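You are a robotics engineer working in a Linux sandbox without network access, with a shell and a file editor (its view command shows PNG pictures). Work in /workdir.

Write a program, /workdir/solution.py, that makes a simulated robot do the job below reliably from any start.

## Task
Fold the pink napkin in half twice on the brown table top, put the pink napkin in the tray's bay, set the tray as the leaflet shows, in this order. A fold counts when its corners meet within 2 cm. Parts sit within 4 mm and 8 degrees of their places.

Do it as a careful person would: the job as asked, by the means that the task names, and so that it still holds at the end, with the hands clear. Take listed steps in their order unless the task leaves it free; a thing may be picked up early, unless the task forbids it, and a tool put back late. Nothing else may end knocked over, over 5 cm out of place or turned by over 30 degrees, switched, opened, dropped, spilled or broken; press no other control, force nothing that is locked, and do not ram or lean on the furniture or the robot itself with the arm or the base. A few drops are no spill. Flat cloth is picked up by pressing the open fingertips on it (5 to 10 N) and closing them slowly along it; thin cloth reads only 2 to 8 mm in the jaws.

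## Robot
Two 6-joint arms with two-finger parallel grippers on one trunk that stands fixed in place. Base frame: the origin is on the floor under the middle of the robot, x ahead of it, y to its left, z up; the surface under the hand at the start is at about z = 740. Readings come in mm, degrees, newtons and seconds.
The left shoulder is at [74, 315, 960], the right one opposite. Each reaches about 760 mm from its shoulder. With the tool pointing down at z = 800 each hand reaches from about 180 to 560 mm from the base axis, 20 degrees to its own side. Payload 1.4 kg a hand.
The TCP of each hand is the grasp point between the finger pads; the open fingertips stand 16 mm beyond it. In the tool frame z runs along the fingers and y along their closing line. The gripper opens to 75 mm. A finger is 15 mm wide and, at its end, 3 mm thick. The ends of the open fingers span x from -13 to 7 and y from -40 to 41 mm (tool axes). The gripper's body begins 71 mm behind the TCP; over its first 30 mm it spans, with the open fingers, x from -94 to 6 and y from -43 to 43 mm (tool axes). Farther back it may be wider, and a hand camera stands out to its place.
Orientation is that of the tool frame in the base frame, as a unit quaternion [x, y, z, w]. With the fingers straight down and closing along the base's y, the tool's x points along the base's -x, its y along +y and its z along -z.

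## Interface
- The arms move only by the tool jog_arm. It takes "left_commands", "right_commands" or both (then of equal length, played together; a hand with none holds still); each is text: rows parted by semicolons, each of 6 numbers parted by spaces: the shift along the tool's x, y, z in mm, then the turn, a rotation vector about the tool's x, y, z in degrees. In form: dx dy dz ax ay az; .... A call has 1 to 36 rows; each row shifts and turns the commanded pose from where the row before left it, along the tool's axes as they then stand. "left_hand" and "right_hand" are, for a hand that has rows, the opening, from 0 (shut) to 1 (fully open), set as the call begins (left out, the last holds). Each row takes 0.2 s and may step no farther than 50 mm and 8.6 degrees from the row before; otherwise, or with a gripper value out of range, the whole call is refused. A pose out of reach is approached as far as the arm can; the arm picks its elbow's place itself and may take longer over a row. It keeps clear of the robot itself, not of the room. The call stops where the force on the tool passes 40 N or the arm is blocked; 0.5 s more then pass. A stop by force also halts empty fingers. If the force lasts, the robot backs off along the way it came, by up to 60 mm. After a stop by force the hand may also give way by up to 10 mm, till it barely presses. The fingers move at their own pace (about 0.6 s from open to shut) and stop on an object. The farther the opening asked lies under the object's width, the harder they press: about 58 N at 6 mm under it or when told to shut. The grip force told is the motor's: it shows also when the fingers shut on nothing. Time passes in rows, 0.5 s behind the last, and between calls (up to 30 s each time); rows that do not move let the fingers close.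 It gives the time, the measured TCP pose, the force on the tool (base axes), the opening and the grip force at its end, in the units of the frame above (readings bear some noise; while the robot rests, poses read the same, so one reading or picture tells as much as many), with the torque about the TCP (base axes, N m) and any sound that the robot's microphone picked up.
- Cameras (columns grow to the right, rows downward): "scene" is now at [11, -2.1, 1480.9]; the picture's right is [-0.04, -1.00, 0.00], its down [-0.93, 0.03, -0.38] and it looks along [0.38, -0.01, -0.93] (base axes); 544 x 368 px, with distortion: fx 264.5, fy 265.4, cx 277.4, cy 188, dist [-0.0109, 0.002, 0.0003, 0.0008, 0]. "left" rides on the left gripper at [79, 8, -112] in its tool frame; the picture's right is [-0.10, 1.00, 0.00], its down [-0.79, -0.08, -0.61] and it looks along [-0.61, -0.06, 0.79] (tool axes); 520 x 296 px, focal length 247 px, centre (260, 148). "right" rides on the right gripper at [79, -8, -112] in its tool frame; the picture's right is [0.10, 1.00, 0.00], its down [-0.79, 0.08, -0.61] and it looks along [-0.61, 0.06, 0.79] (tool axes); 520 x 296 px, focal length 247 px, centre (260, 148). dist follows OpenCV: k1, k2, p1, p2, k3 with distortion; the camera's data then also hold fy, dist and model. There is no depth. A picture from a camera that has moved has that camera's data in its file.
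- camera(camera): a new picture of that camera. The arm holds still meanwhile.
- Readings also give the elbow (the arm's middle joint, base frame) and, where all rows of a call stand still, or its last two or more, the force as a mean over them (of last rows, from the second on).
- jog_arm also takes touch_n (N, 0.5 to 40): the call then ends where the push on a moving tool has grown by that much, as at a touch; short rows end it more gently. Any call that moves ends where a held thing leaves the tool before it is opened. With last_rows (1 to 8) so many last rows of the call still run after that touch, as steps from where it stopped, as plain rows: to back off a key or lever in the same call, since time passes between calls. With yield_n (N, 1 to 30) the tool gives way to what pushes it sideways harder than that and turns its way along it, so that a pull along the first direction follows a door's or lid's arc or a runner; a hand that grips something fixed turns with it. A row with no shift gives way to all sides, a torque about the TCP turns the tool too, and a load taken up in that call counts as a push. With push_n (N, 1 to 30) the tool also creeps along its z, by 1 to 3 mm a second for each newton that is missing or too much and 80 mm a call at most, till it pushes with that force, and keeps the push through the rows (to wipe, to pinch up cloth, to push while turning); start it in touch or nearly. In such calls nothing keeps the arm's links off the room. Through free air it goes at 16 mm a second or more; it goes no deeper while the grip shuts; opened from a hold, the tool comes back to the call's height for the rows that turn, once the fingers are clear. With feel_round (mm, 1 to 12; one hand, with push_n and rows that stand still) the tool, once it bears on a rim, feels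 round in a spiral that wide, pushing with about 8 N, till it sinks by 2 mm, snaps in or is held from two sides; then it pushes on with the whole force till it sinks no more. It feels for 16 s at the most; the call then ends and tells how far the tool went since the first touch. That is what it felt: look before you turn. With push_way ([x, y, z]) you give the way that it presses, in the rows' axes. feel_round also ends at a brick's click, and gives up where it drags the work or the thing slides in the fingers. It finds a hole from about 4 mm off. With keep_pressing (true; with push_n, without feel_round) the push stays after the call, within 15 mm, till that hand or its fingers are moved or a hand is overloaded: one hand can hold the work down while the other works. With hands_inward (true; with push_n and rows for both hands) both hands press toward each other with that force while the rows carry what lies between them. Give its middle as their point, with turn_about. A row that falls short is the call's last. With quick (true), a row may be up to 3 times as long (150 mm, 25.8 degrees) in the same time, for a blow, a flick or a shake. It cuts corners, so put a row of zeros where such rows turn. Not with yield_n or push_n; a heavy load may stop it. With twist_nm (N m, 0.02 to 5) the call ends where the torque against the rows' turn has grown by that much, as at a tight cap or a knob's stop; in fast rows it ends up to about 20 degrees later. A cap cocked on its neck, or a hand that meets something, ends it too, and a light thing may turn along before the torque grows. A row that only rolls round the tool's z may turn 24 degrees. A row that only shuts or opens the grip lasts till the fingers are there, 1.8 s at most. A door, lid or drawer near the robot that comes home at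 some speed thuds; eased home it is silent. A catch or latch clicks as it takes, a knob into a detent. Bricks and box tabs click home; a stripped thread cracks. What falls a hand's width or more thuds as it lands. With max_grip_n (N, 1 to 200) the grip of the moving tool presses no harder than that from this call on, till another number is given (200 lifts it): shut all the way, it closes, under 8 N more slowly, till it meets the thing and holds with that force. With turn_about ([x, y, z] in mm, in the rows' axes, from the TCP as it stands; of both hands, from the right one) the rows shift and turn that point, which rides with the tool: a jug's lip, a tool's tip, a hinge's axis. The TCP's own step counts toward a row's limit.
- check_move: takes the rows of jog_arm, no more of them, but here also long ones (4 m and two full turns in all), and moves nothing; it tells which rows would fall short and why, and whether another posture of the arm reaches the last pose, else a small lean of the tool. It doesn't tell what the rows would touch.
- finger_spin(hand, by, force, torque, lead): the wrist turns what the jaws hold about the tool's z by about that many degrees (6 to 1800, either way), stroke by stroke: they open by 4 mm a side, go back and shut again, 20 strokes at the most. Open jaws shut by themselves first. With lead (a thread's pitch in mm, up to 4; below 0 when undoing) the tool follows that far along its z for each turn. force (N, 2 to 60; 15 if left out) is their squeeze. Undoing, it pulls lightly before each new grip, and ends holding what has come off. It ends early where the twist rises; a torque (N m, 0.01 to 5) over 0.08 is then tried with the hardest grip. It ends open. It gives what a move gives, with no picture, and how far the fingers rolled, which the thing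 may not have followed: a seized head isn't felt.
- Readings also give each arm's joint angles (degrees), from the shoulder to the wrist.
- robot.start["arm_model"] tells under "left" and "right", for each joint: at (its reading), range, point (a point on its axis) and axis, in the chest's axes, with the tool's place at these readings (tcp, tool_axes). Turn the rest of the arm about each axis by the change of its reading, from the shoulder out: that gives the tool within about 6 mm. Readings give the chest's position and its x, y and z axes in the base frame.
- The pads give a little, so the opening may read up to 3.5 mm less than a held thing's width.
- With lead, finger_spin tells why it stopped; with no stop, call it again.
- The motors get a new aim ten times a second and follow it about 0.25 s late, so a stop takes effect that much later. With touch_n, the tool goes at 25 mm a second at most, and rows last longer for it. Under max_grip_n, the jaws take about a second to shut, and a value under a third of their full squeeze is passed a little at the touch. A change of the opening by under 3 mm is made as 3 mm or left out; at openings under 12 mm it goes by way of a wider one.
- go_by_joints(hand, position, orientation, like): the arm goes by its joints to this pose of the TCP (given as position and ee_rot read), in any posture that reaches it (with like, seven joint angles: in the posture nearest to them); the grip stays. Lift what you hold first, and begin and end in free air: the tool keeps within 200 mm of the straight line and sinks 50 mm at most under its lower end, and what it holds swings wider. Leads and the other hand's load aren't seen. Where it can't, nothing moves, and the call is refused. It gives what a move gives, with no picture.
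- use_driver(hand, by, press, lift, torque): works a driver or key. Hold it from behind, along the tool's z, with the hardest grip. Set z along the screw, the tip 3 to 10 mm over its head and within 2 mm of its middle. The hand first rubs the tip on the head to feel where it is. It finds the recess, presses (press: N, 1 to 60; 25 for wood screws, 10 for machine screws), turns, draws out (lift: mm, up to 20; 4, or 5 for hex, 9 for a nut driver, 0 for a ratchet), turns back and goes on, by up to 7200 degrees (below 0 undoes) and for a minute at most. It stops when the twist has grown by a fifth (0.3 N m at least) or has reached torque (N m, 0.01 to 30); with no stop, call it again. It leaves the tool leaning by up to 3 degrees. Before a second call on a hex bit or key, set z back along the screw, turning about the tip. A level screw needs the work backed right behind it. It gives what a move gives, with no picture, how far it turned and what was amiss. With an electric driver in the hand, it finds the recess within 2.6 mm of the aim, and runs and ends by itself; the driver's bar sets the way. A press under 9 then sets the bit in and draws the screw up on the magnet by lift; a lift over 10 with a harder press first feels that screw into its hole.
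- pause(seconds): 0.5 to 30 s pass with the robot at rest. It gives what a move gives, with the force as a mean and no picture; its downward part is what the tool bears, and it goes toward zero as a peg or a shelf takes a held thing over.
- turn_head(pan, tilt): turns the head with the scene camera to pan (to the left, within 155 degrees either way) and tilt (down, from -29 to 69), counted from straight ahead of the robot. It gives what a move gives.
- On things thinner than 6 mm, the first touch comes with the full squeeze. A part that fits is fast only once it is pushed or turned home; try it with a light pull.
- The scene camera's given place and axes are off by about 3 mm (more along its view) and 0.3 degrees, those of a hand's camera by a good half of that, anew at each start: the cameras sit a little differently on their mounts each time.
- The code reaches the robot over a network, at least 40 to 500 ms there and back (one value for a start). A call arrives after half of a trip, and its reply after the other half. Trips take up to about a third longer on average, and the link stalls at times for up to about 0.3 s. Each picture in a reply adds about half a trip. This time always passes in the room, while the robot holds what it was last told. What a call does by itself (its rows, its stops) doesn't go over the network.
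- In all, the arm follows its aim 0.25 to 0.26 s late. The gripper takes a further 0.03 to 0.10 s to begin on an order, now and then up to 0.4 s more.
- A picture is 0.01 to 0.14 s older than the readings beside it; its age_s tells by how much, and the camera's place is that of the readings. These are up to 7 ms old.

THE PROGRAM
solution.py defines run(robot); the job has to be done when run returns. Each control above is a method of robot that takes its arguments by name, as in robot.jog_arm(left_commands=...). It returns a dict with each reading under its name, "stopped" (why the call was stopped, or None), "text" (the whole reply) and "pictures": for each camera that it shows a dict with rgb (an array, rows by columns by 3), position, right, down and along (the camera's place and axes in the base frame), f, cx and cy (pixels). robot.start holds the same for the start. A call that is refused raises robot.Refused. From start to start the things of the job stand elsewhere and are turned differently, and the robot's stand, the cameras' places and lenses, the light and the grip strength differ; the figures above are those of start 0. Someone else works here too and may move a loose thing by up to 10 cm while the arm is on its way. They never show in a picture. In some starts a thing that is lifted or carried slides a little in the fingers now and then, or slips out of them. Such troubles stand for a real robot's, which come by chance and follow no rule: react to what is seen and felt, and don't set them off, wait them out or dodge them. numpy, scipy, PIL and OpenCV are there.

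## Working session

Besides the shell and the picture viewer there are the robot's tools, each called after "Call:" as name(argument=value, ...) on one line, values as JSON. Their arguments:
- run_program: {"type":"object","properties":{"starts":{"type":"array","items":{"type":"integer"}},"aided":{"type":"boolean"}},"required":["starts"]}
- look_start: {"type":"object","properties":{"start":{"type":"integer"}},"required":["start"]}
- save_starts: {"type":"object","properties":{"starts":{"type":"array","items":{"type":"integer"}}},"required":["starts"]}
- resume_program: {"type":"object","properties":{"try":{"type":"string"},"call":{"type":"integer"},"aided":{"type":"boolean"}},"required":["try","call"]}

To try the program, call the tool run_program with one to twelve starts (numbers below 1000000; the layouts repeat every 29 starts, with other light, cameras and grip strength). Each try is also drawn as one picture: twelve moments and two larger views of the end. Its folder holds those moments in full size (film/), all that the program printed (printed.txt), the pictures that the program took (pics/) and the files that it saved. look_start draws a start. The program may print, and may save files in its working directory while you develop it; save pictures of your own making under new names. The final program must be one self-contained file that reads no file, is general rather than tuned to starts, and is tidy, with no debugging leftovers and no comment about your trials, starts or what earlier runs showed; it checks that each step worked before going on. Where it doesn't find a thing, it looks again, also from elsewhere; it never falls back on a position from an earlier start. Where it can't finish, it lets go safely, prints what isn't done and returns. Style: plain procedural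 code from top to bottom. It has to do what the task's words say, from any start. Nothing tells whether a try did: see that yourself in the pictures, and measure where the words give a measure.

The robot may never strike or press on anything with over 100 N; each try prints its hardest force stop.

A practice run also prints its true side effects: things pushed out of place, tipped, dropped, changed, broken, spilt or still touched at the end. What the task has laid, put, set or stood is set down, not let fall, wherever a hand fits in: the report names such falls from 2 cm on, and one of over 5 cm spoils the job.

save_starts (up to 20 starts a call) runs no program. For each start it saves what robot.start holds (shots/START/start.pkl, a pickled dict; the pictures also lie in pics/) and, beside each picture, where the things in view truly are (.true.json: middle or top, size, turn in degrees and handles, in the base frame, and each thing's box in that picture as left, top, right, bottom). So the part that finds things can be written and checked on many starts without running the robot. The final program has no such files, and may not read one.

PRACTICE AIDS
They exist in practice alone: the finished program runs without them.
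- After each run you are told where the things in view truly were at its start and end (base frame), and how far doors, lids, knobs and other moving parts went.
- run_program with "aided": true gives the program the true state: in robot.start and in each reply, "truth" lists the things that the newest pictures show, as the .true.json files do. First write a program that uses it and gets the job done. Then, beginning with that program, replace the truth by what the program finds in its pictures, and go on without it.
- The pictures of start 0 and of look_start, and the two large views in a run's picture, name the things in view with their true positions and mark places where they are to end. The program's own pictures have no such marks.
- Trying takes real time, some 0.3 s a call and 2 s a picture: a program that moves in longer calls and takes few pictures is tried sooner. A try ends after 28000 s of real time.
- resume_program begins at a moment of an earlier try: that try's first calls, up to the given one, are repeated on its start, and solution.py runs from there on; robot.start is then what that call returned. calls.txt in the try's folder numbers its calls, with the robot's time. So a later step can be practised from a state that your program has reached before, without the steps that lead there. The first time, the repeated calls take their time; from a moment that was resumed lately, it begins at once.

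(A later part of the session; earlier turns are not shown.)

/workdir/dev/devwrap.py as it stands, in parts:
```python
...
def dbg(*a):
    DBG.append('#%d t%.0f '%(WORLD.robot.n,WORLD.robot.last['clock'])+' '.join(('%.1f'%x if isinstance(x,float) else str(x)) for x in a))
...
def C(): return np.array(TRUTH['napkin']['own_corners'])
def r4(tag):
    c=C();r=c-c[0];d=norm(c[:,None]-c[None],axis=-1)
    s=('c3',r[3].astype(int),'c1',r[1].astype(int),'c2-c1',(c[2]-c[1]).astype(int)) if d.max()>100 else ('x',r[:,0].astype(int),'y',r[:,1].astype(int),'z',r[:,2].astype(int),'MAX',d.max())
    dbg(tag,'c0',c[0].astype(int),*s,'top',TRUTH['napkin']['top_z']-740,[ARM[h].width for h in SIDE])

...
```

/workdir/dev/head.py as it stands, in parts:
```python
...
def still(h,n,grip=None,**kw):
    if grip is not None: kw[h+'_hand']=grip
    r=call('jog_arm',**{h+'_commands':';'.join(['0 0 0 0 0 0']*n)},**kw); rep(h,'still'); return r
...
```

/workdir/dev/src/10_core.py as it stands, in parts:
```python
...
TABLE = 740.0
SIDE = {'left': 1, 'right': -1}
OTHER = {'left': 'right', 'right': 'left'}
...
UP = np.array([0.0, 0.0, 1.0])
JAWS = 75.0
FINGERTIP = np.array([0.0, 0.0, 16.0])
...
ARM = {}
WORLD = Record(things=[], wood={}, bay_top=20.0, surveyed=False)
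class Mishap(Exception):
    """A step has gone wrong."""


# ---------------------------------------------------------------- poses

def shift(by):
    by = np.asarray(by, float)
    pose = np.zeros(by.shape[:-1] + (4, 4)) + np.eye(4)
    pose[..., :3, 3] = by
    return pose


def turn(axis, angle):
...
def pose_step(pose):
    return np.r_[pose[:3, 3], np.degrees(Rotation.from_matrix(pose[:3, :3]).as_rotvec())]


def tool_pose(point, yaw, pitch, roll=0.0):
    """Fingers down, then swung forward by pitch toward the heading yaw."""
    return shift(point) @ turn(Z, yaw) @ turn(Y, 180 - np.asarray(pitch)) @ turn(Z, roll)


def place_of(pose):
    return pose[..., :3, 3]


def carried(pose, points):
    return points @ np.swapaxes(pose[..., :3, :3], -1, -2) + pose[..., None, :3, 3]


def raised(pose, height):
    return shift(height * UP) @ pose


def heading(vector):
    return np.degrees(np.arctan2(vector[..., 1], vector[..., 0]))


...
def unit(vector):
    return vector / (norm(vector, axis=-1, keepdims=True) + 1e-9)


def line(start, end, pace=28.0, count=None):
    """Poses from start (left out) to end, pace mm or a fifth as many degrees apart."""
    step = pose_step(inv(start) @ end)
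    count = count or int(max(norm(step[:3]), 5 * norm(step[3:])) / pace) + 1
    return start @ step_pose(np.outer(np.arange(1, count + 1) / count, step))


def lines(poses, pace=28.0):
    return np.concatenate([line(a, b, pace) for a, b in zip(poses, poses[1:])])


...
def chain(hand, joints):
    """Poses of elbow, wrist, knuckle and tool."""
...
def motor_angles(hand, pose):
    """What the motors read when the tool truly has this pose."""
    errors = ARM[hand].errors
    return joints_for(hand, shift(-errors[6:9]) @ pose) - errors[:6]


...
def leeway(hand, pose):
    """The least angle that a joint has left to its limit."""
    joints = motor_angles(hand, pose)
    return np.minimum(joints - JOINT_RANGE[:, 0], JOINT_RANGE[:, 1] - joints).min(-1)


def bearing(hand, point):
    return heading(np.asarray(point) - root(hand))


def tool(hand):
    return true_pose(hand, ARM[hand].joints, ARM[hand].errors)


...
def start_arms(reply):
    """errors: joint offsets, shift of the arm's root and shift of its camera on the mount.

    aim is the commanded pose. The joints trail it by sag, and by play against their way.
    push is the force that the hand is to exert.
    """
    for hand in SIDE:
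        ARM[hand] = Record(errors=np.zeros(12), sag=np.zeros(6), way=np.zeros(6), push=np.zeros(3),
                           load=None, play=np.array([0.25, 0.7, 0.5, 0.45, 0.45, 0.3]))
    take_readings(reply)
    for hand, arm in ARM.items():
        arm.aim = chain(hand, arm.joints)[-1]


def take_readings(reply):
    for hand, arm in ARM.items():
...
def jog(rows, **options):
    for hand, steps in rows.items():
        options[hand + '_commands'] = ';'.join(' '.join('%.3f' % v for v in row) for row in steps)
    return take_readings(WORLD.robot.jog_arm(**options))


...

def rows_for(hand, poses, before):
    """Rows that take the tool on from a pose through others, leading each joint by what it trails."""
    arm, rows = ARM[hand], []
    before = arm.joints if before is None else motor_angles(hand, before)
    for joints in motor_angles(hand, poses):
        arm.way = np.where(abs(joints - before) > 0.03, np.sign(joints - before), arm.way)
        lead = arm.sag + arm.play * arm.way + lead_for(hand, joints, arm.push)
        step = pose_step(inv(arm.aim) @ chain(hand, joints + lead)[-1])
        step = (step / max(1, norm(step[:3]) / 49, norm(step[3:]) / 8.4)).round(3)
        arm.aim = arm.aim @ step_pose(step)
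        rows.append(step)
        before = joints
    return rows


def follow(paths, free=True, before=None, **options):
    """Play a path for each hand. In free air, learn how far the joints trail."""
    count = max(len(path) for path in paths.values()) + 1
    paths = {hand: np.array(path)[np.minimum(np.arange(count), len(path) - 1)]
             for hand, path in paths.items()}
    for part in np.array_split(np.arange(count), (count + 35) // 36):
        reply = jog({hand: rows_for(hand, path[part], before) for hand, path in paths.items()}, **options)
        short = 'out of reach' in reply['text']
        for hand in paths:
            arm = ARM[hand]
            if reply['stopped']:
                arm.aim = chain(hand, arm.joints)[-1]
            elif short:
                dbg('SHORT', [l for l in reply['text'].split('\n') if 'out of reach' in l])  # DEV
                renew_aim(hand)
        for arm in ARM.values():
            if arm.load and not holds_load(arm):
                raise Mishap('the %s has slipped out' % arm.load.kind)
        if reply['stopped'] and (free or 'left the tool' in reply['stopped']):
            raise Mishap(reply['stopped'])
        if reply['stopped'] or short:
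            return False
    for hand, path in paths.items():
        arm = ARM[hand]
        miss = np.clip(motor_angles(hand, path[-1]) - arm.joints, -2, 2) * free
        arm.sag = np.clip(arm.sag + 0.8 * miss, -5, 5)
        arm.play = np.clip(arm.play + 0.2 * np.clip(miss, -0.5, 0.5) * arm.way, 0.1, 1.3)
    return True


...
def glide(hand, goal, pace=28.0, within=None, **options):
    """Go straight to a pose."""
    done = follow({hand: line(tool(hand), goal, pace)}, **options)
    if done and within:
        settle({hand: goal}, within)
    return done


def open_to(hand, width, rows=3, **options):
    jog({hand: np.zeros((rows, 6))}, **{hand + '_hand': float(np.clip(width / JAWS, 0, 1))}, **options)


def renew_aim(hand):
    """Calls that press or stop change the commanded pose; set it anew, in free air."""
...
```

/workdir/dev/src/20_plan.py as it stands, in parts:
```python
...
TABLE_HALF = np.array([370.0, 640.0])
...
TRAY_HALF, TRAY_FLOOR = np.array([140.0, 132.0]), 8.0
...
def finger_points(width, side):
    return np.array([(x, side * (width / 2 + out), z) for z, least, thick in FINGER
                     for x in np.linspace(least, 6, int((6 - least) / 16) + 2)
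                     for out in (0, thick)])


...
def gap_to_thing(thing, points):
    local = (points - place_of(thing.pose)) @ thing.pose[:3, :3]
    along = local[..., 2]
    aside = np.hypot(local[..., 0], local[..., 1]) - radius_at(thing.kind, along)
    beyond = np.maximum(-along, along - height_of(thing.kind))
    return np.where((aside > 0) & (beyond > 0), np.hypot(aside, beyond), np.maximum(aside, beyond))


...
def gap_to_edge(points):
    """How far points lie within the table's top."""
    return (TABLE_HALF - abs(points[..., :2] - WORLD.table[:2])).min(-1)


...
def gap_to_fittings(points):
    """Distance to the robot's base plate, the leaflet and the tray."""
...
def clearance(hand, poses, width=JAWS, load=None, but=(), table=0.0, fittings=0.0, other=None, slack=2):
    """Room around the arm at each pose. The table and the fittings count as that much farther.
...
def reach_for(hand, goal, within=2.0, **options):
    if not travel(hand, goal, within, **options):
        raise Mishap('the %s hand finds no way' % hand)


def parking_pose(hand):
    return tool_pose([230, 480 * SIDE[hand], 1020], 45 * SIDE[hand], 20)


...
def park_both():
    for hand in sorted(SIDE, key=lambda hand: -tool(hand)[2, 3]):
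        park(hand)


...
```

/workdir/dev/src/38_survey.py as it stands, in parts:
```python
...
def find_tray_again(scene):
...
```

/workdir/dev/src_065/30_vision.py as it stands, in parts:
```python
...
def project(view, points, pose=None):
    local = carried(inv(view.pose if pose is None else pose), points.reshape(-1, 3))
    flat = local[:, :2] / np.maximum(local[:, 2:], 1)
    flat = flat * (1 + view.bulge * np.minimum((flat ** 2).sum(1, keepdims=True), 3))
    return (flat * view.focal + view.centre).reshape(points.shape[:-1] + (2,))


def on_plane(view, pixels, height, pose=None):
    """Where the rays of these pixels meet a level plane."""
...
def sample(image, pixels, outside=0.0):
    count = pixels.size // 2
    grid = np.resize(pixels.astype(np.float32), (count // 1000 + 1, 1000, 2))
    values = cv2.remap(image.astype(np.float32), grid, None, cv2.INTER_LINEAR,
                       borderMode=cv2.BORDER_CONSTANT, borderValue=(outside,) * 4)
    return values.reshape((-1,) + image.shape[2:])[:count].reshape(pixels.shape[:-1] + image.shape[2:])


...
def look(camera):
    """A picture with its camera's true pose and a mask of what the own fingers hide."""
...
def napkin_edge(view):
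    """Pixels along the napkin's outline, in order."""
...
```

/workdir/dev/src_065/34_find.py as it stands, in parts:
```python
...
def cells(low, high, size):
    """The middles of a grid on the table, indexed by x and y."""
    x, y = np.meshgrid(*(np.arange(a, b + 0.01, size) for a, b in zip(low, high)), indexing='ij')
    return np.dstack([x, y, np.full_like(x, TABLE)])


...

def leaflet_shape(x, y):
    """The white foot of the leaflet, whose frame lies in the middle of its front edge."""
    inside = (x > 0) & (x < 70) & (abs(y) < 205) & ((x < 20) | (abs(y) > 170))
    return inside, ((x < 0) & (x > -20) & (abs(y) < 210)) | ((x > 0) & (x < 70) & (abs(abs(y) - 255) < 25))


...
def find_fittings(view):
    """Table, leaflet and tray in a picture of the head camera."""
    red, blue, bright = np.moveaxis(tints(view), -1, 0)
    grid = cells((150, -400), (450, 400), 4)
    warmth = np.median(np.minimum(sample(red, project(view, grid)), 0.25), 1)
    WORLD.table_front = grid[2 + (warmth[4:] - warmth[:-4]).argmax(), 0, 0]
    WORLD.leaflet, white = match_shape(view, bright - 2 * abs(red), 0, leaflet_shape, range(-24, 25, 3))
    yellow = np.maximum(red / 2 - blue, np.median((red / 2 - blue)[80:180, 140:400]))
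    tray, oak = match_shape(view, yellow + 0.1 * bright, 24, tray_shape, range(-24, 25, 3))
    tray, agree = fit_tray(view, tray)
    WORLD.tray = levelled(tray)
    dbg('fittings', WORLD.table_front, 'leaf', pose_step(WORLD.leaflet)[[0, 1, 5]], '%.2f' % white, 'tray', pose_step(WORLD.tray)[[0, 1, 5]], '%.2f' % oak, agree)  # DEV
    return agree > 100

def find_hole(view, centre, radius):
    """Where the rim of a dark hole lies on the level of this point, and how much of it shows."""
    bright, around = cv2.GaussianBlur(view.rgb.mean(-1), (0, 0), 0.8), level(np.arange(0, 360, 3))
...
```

```bash
cd /workdir/dev; cp src_065/34_find.py src/; python3 - <<'E'
def sub(f,a,b,n=1):
    s=open(f).read();assert a in s,(f,a);open(f,'w').write(s.replace(a,b) if n==0 else s.replace(a,b,n))
f='src/34_find.py'
sub(f,'''    grid = cells((150, -400), (450, 400), 4)
    warmth = np.median(np.minimum(sample(red, project(view, grid)), 0.25), 1)
    WORLD.table_front = grid[2 + (warmth[4:] - warmth[:-4]).argmax(), 0, 0]
''','''    WORLD.table = find_table(view, np.clip(red, 0.05, 0.25) - 0.1 * np.clip(bright, 4.2, 5.2))
''')
sub(f,'''def leaflet_shape(x, y):''','''def find_table(view, warmth):
    """The middle of the table's top. Its front face shows as well, which adds a little to it."""
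    grid = cells((40, -1000), (1240, 1000), 4)
    beyond = (abs(cells(-TABLE_HALF - 20, TABLE_HALF + 20, 4)[..., :2]) - TABLE_HALF).max(-1)
    inside, outside = (beyond < 0) & (beyond > -24), beyond > 0
    photo = sample(warmth, project(view, grid), float(np.median(warmth)))
    score = cv2.filter2D(photo, -1, inside / inside.sum() - outside / outside.sum(),
                         borderType=cv2.BORDER_REPLICATE)
    return grid.reshape(-1, 3)[score.argmax()] + [6, 0, 0]


def leaflet_shape(x, y):''')
sub(f,"dbg('fittings', WORLD.table_front,","dbg('fittings', WORLD.table,")
sub(f,"    return agree > 100\n\ndef","    return agree > 100\n\n\ndef")
for f in ('src/34_find.py','src/36_things.py'):
    s=open(f).read();open(f,'w').write('\n\n'+s.strip('\n')+'\n')
E
cat > src/40_napkin.py <<'E'


# ---------------------------------------------------------------- the napkin: what all steps share

NAPKIN = 324.0
PINCH_WIDTH = 50.0


def flat_pose(point, yaw):
    return shift([point[0], point[1], TABLE]) @ turn(Z, yaw)


def napkin_outline():
    """Points on the napkin's outline, as far as the head camera sees it."""
    view = look('scene')
    return on_plane(view, napkin_edge(view), TABLE + 2)


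def find_napkin():
    for _ in range(3):
        park_both()
        outline = napkin_outline()
        if len(outline) > 60:
            return outline
    raise Mishap('the napkin is not to be seen')


def expect_napkin(outline):
    """Make sure that the napkin still lies within this outline."""
    gaps = norm(napkin_outline()[:, None] - outline, axis=-1).min(1)
    dbg('still', len(gaps), np.percentile(gaps, 75) if len(gaps) else -1)  # DEV
    if len(gaps) > 30 and np.percentile(gaps, 75) > 10:
        raise Mishap('the napkin has been moved')


def edge_at(points, axis, way, low=-999, high=999):
    """Where an outline ends along an axis, going this way, between two values of the other axis."""
    reach = way * points[(points[:, 1 - axis] > low) & (points[:, 1 - axis] < high), axis]
    return way * np.median(reach[reach > np.percentile(reach, 97) - 14]) if len(reach) > 3 else np.nan


def sure(*measures):
    if np.isnan(measures).any():
        raise Mishap('an edge of the napkin is not to be seen')
    return measures


def napkin_frame(outline):
    """The level pose in the middle of the near edge, with the napkin's depth and width."""
    frame = flat_pose(outline.mean(0), (cv2.minAreaRect(outline[:, :2].astype(np.float32))[2] + 45) % 90 - 45)
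    for _ in range(2):
        local = carried(inv(frame), outline)
        right, left = (edge_at(local, Y, way) for way in (-1, 1))
        inner = (right + left) / 2
        nears = sure(edge_at(local, X, -1, right, inner), edge_at(local, X, -1, inner, left))
        skew = np.degrees(2 * (nears[0] - nears[1]) / (left - right))
        frame = frame @ shift([np.mean(nears), inner, 0]) @ turn(Z, skew)
    return frame, edge_at(carried(inv(frame), outline), X, 1), left - right


def tip_pose(point, yaw, pitch):
    """The tool pose whose fingertips touch down at this point."""
    pose = tool_pose(point, yaw, pitch)
    lean = (UP @ pose[..., :3, :3])[..., :1]
    return pose @ shift(np.array([1.5, 0, 0]) - FINGERTIP + np.clip(lean / 0.1, -1, 1) * [7.5, 0, 0])


def fingertips(hand):
    return place_of(tool(hand) @ shift(FINGERTIP - [1.5, 0, 0]))


def leaning(pose, toward, angle):
    """The pose with the hand leant over toward a heading, about its fingertips."""
    tip = shift(place_of(pose @ shift(FINGERTIP))) @ turn(Z, toward)
    return tip @ turn(Y, angle) @ inv(tip) @ pose


def eased(hand, path):
    """The path with the hand leant toward its shoulder wherever the joints need that."""
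    tilts, back = np.arange(0, 56, 4), bearing(hand, place_of(path)) + 180
    slack = np.minimum(leeway(hand, leaning(path, back, tilts[:, None])), 8)
    need = gaussian_filter1d(maximum_filter1d(tilts[slack.argmax(0)], 7).astype(float), 1.3)
    return leaning(path, back, need)


def room_for_both(paths, width=12):
    return min(clearance(hand, paths[hand][::2], width, table=20, other=paths[OTHER[hand]][::2]).min()
               for hand in SIDE)


def room_on_table(frame, low, high):
    """How far a patch keeps from the table's edge and from all that stands on the table."""
    points = carried(frame, np.array(list(product(*np.linspace(low, high, 12).T, [8]))))
    gaps = [gap_to_edge(points), gap_to_fittings(points)]
    return np.min(gaps + [gap_to_thing(thing, points) for thing in WORLD.things])


def approach(hand, pose, width, height=25):
    reach_for(hand, raised(pose, height), 1.5, max_grip_n=200, **{hand + '_hand': width / JAWS})


def lift_off(hands, height=22):
    for hand in hands:
        ARM[hand].push = np.zeros(3)
    follow({hand: line(tool(hand), raised(tool(hand), height), count=5) for hand in hands}, free=False)
    for hand in hands:
        renew_aim(hand)


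def expect_cloth(*hands):
    if not all(1.0 < ARM[hand].width < 14 for hand in hands):
        raise Mishap('the fingers have missed the napkin')


def draw_off(width, ways):
    """Open the fingers to this width and take them off the cloth by way of these shifts."""
    jog({hand: np.zeros((3, 6)) for hand in ways}, **{hand + '_hand': width / JAWS for hand in ways})
    follow({hand: lines([ARM[hand].goal] + [shift(by) @ ARM[hand].goal for by in way], 7)
            for hand, way in ways.items()})


# ---------------------------------------------------------------- turning it over, and the first fold

def pinch(grips, force=7):
    """Press the open fingertips on the cloth and close them along it."""
    follow({hand: line(tool(hand), raised(grip, 8), count=4) for hand, grip in grips.items()})
    follow({hand: line(raised(grip, 8), raised(grip, -2), count=4) for hand, grip in grips.items()}, free=False)
    for hand in grips:
        ARM[hand].push = -force * UP
    follow({hand: [raised(grip, -2)] for hand, grip in grips.items()}, free=False)
    jog({hand: np.zeros((14, 6)) for hand in grips}, push_n=force, **{hand + '_hand': 0.0 for hand in grips})
    lift_off(grips, 12)
    r4('pinched')  # DEV
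    expect_cloth(*grips)


def line_across(outline, row):
    """The level pose in the middle of the line this far from the near edge, and the line's length."""
    near, _, width = napkin_frame(outline)
    local, ends = carried(inv(near), outline), []
    for side in (1, -1):
        x = edge_at(local, X, -1, *sorted(side * (width / 2 - np.array([14, 50])))) + row
        ends.append(sure(x, edge_at(local, Y, side, x - 25, x + 25), 0))
    left, right = carried(near, np.array(ends))
    return flat_pose((left + right) / 2, heading(left - right) - 90), norm(left - right)


def lay_paths(start, end, width, keys, lean, pitches):
    """Paths that lift the napkin by a line across it and lay it down again, this line leading.

    The keys are (x from the end, height, rows) on the way.
    """
    paths = {}
    for (hand, side), pitch in zip(SIDE.items(), pitches):
        grip = tip_pose([0, side * (width / 2 - 11), 1], -90 * side, pitch)
        held = leaning(shift([0, side * max(2, 160 - width / 2), 0]) @ grip, 180, lean)
        poses = [start @ raised(grip, 12)] + [end @ shift([x, 0, height]) @ held for x, height, _ in keys]
        legs = [line(*leg, count=key[2]) for *leg, key in zip(poses, poses[1:], keys)]
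        paths[hand] = np.concatenate([[start @ grip], eased(hand, np.concatenate(legs))])
    return paths


def plan_lay(start, ends, width, keys_to, leans):
    """The paths to the first of these ends that leave the hands room."""
    choices = []
    for hand, side in SIDE.items():
        pitches = np.array([0, 10, 20, 30, -6, -14, -25, -35])
        grips = start @ tip_pose(np.tile([0, side * (width / 2 - 11), 1.0], (8, 1)), -90 * side, pitches)
        room = clearance(hand, grips, PINCH_WIDTH, table=20, other=parking_pose(OTHER[hand]))
        choices.append(pitches[(room > 7) & (leeway(hand, grips) > 4)])
    pairs = sorted(product(choices[0], choices[1][:2]), key=norm)
    for end, lean, pitches in product(ends[:8], leans, pairs):
        paths = lay_paths(start, end, width, keys_to(end), lean, pitches)
        if room_for_both(paths) > 7:
            dbg('lay', pose_step(end)[[0, 1, 5]], np.array(pitches), lean, keys_to(end)[1][0])  # DEV
            return paths
    raise Crowded('the hands have no room beside the napkin')


def lift_and_lay(outline, paths, width, last_rows):
    """Before the last rows the hands stop, so that the napkin hangs still."""
    for hand, path in paths.items():
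        approach(hand, path[0], width)
    expect_napkin(outline)
    pinch({hand: path[0] for hand, path in paths.items()})
    follow({hand: path[1:-last_rows] for hand, path in paths.items()})
    r4('hang')  # DEV
    follow({hand: path[-last_rows:] for hand, path in paths.items()})
    r4('laid')  # DEV


def places_to_lay(near, goal_x, low, high, rate):
    """Level poses in line with the napkin whose patch has room, the best rated first."""
    ends = [near @ shift([goal_x - near[0, 3] + x, y, 0]) @ turn(Z, yaw)
            for x, y, yaw in product(range(-40, 81, 20), range(-8, 25, 8), (0, -heading(near[:3, 0])))]
    rooms = np.array([room_on_table(end, low, high) for end in ends])
    rated = [(rate(end) + min(room, 15), end) for end, room in zip(ends, rooms) if room > -2]
    return [end for _, end in sorted(rated, key=lambda entry: -entry[0])]


def turn_napkin_over(attempt):
    """Its corners nest best when the folds are made from its other side."""
    outline = find_napkin()
    start, width = line_across(outline, FLIPROW)
    hang = NAPKIN - FLIPROW - PINCH_WIDTH / 2
    goal_x = max(WORLD.table[0] - TABLE_HALF[0] + 22 + hang, 520)
    dbg('line', pose_step(start)[[0, 1, 5]], width)  # DEV

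    def keys_to(end):
        return ((start[0, 3] - end[0, 3] + 80, hang + 45, 20), (-hang - 50, hang + 45, 10),
                (-hang - 35, hang + 10, 6), (-40, 14, 27), (0, 7, 6))

    ends = places_to_lay(start, goal_x, (-hang - 5, -width / 2), (22, width / 2),
                         lambda end: -0.2 * abs(end[0, 3] - goal_x))
    lift_and_lay(outline, plan_lay(start, ends, width - 4 * attempt, keys_to, (0, 15, 30)), PINCH_WIDTH, 33)
    draw_off(16, {hand: ([12, 0, 3], [12, 0, 48]) for hand in SIDE})


def first_fold(attempt):
    outline = find_napkin()
    start, width = line_across(outline, NAPKIN / 2)
    dbg('line', pose_step(start)[[0, 1, 5]], width, 'depth', napkin_frame(outline)[1])  # DEV

    def keys_to(end):
        trail = np.clip(WORLD.leaflet[0, 3] - end[0, 3] - 5, 165, 220)
        return ((start[0, 3] - end[0, 3], 185, 12), (trail, 183, 10), (trail, 155, 5), (0.59 * trail, 95, 12), (0, 7, 18))

    def rate(end):
        return min(hold_room(end @ shift([-10, -width / 2, 0])), 14) - 0.1 * abs(end[0, 3] - 385)

    ends = places_to_lay(start, 380, (-14, -width / 2), (NAPKIN / 2, width / 2), rate)
    paths = plan_lay(start, ends, width - 4 * attempt, keys_to, (30, 15))
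    lift_and_lay(outline, paths, PINCH_WIDTH - 10 * (attempt % 2), 30)
    draw_off(16, {hand: ([-30, 0, 3], [-30, 0, 48]) for hand in SIDE})


# ---------------------------------------------------------------- the second fold

# Where the hands take the strip, from the right end of its crease: (across, along).
CREASE_HOLD, CORNER_HOLD = np.array([16.0, 36, 0]), np.array([126.0, 20, 0])


def scoop_pose(point, yaw, lean, width, swing=0):
    """The hand on its side, with its lower fingertip at this point."""
    pose = tool_pose(point, yaw, lean, 90) @ turn(Y, swing) @ shift([1.5, width / 2, -16])
    return raised(pose, point[2] - carried(pose, finger_points(width, -1))[:, 2].min())


def hold_poses(strip):
    """Where the left hand scoops the crease, and where the right one goes under the end and stops."""
    return (strip @ scoop_pose(CREASE_HOLD, -20, 40, 30),
            strip @ scoop_pose([55, CORNER_HOLD[1] + 8, 0], 102, 40, 50, -15),
            strip @ scoop_pose(CORNER_HOLD, 102, 40, 50, -15))


def hold_room(strip):
    crease, entry, corner = hold_poses(strip)
    left = np.array([shift(-30 * strip[:3, 0]) @ crease, crease])
    right = np.array([shift(-30 * strip[:3, 1] + 8 * UP) @ entry, corner])
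    return min(clearance(hand, poses, 40, table=20, other=parking_pose(OTHER[hand])).min()
               for hand, poses in zip(SIDE, (left, right)))


def feel_table(hand, pose):
    """Touch down at a pose on the table. Gives how much higher the table seems there."""
    follow({hand: line(tool(hand), raised(pose, -10), count=8)}, free=False)
    return carried(tool(hand), finger_points(ARM[hand].width, -1))[:, 2].min() - TABLE


def slide_to(hand, goal):
    """Slide a fingertip along the table, making up for what friction holds it back."""
    follow({hand: line(tool(hand), goal, 5)}, free=False)
    aim = goal
    for _ in range(3):
        miss = np.minimum(place_of(goal - tool(hand)), [99, 99, 0])
        if norm(miss) > 2:
            aim = shift(0.7 * miss) @ aim
            follow({hand: [aim]}, free=False)


def clamp(hand, pose, width):
    """Bring the upper finger down on what lies on the lower one."""
    end = pose @ shift([0, 6 - width / 2, 0])
    follow({hand: line(pose, end, count=3)}, free=False, **{hand + '_hand': 12 / JAWS})
    open_to(hand, 0, 4)
    expect_cloth(hand)


def scoop(hand, pose, width, run_up):
    """Slide the lower finger under a crease and take it."""
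    pose = raised(pose, feel_table(hand, shift(-run_up) @ pose))
    slide_to(hand, pose)
    clamp(hand, raised(pose, 3), width)


def take_strip_end(outline, strip):
    """The left hand lifts the crease, so that the right one gets under both layers of the end."""
    across, along = strip[:3, 0], strip[:3, 1]
    crease, entry, corner = hold_poses(strip)
    approach('left', shift(-30 * across) @ crease, 30, 18)
    expect_napkin(outline)
    scoop('left', crease, 30, 30 * across)
    r4('crease')  # DEV
    held = tool('left')
    glide('left', shift(42 * UP + 12 * along + 10 * across) @ leaning(held, heading(along), 30), 8)
    start = shift(-32 * along + 8 * UP) @ entry
    approach('right', start, 50)
    follow({'right': lines([tool('right'), start, raised(entry, 3)], 7)})
    height = feel_table('right', entry) + 2
    glide('right', raised(entry, height), 6)
    follow({'right': line(tool('right'), raised(corner, height), count=16),
            'left': line(tool('left'), raised(held, 4), count=16)})
    clamp('right', raised(corner, height), 50)
    r4('corner')  # DEV


def carry_paths(yaw, goals):
    """Arcs over the strip's middle. The left hand rolls, as when turning a page."""
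    angles = np.linspace(0, np.pi, 37)[1:]
    shares, paths = 0.35 * (1 - np.cos(angles)) + 0.3 * angles / np.pi, {}
    for hand, goal in goals.items():
        start = fingertips(hand)
        height = ARC * norm(goal - start) / 2 - 20
        points = start + np.outer(shares, goal - start) + np.outer(height * np.sin(angles), UP)
        if hand == 'left':
            turned = np.clip((angles / np.pi - 0.05) / 0.8, 0, 1)
            poses = tool_pose(points, yaw - 20 + 8 * turned, 40 + 15 * np.sin(angles), 90 - 165 * turned)
        else:
            poses = tool_pose(points, yaw + 102, 40 - 25 * shares, 90) @ turn(Y, -15)
        paths[hand] = eased(hand, poses @ shift([1.5, 0, 0] - FINGERTIP))
    return paths


def second_fold(attempt):
    outline = find_napkin()
    near = napkin_frame(outline)[0]
    local = carried(inv(near), outline)
    right, left = sure(*(edge_at(local, Y, way, 40, 140) for way in (-1, 1)))
    crease, far = sure(*(edge_at(local, X, way, right + 15, right + 60) for way in (-1, 1)))
    strip = near @ shift([crease - 4, right, 0])
    dbg('strip', pose_step(strip)[[0, 1, 5]], 'size', far - crease, left - right, 'c', carried(inv(strip), C())[:, :2].ravel().astype(int))  # DEV
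    take_strip_end(outline, strip)
    holds = {hand: carried(inv(strip), fingertips(hand)[None])[0] for hand in SIDE}

    # Pull the strip taut and toward the right arm, then see where its other end has got to.
    follow({hand: lines([tool(hand), raised(tool(hand), 25), shift(35 * UP - pull * strip[:3, 1]) @ tool(hand)], 7)
            for hand, pull in zip(SIDE, PULLS)})
    expect_cloth(*SIDE)
    local, end = carried(inv(strip), napkin_outline()), left - right - 80
    seen = edge_at(local, Y, 1, 100, 150) - 4, edge_at(local, X, 1, end - 70, end - 15)
    dbg('end', np.array(seen), 'guess', end, 'c', carried(inv(strip), C())[:, :2].ravel().astype(int), 'holds', holds['left'][:2], holds['right'][:2])  # DEV
    end = (seen[0] + end) / 2 if abs(seen[0] - end) < 12 else end
    side = seen[1] - (far - crease + 4) if abs(seen[1] - NAPKIN / 2) < 45 else 0

    goals = carried(strip, np.array([[side + CREASE_HOLD[0], end - CREASE_HOLD[1] - NSHORT, 26],
                                     [side + CORNER_HOLD[0] + FSIDE, end - CORNER_HOLD[1] - FSHORT, 12]]))
    follow(carry_paths(heading(strip[:3, 0]), dict(zip(SIDE, goals))))
    r4('landed')  # DEV
    across, along = strip[:3, 0], strip[:3, 1]
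    draw_off(14, {'left': (-32 * across + 8 * UP, -36 * across + 50 * UP),
                  'right': (15 * along + 14 * UP, 15 * along + 55 * UP)})


# ---------------------------------------------------------------- into the bay

BAY_X = -35.0


def drag_path(grip, goal):
    """Low over the tray's wall, so that the napkin trails flat behind its crease."""
    way = unit(place_of(goal - grip) * [1, 1, 0])
    keys = [grip, shift(36 * UP + 30 * way) @ grip, shift((36 - TRAY_FLOOR) * UP - 50 * way) @ goal, goal]
    return eased('right', lines(keys, 9))


def put_napkin_in_bay(attempt):
    """The left hand holds the napkin down while the right one scoops its crease."""
    outline = find_napkin()
    find_tray_again(look('scene'))
    frame = flat_pose(outline.mean(0), heading(WORLD.tray[:3, 0]))
    local = carried(inv(frame), outline)
    near, far = (edge_at(local, X, way) for way in (-1, 1))
    crease = frame @ shift(sure((near + far) / 2, edge_at(local, Y, -1, near + 50, far - 50), 0))
    dbg('quarter', place_of(crease), far - near, edge_at(local, Y, 1) - edge_at(local, Y, -1))  # DEV
    anchor, grip = crease @ tip_pose([0, 95, 0], -90, 25), crease @ scoop_pose([0, 20, 0], 90, 40, 50)
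    approach('left', anchor, 0, 40)
    approach('right', shift(-36 * crease[:3, 1]) @ grip, 50, 18)
    expect_napkin(outline)
    follow({'left': line(tool('left'), raised(anchor, 4), 6)}, free=False)
    ARM['left'].push = -3 * UP
    follow({'left': [raised(anchor, 4)]}, free=False)
    scoop('right', grip, 50, 36 * crease[:3, 1])
    r4('scooped')  # DEV
    lift_off(['left'], 50)
    goal = WORLD.tray @ shift([BAY_X, -85, TRAY_FLOOR + 3]) @ inv(crease) @ grip @ shift([0, -19, 0])
    follow({'right': drag_path(tool('right'), goal)})
    r4('there')  # DEV
    open_to('right', 16)
    away, there = -crease[:3, 1], ARM['right'].goal
    follow({'right': eased('right', lines([there, shift(24 * away + 8 * UP) @ there, shift(30 * away + 60 * UP) @ there], 6))})
    WORLD.bay_top = 36.0


FLIPROW, ARC, PULLS, NSHORT, FSHORT, FSIDE = 48, 0.7, (72, 82), 10, 14, 5
E
python3 - <<'E'
def sub(f,a,b,n=1):
    s=open(f).read();assert a in s,(f,a);open(f,'w').write(s.replace(a,b) if n==0 else s.replace(a,b,n))
f='/workdir/dev/src/10_core.py'
sub(f,'''    """A step has gone wrong."""
''','''    """A step has gone wrong."""


class Crowded(Mishap):
    """A step cannot be planned for lack of room."""
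''')
sub(f,'''def rows_for(hand, poses, before):
    """Rows that take the tool on from a pose through others, leading each joint by what it trails."""
    arm, rows = ARM[hand], []
    before = arm.joints if before is None else motor_angles(hand, before)
''','''def rows_for(hand, poses, onward):
    """Rows that take the tool through these poses, leading each joint by what it trails.

    The way of each joint counts from where it is or, going onward, from its last goal.
    """
    arm, rows = ARM[hand], []
    before = motor_angles(hand, arm.goal) if onward else arm.joints
    arm.goal = poses[-1]
''')
sub(f,"def follow(paths, free=True, before=None, **options):","def follow(paths, free=True, onward=False, **options):")
sub(f,"rows_for(hand, path[part], before)","rows_for(hand, path[part], onward)")
sub(f,"        arm.aim = chain(hand, arm.joints)[-1]\n\n\ndef take_readings","        arm.aim = arm.goal = chain(hand, arm.joints)[-1]\n\n\ndef take_readings")
sub(f,"    aim is the commanded pose. The joints trail it by sag, and by play against their way.\n    push is the force that the hand is to exert.\n","    goal is the pose last wanted, and aim the pose commanded for it. The joints trail that by sag,\n    and by play against their way. push is the force that the hand is to exert.\n")
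E
```

```text
(no output)
```

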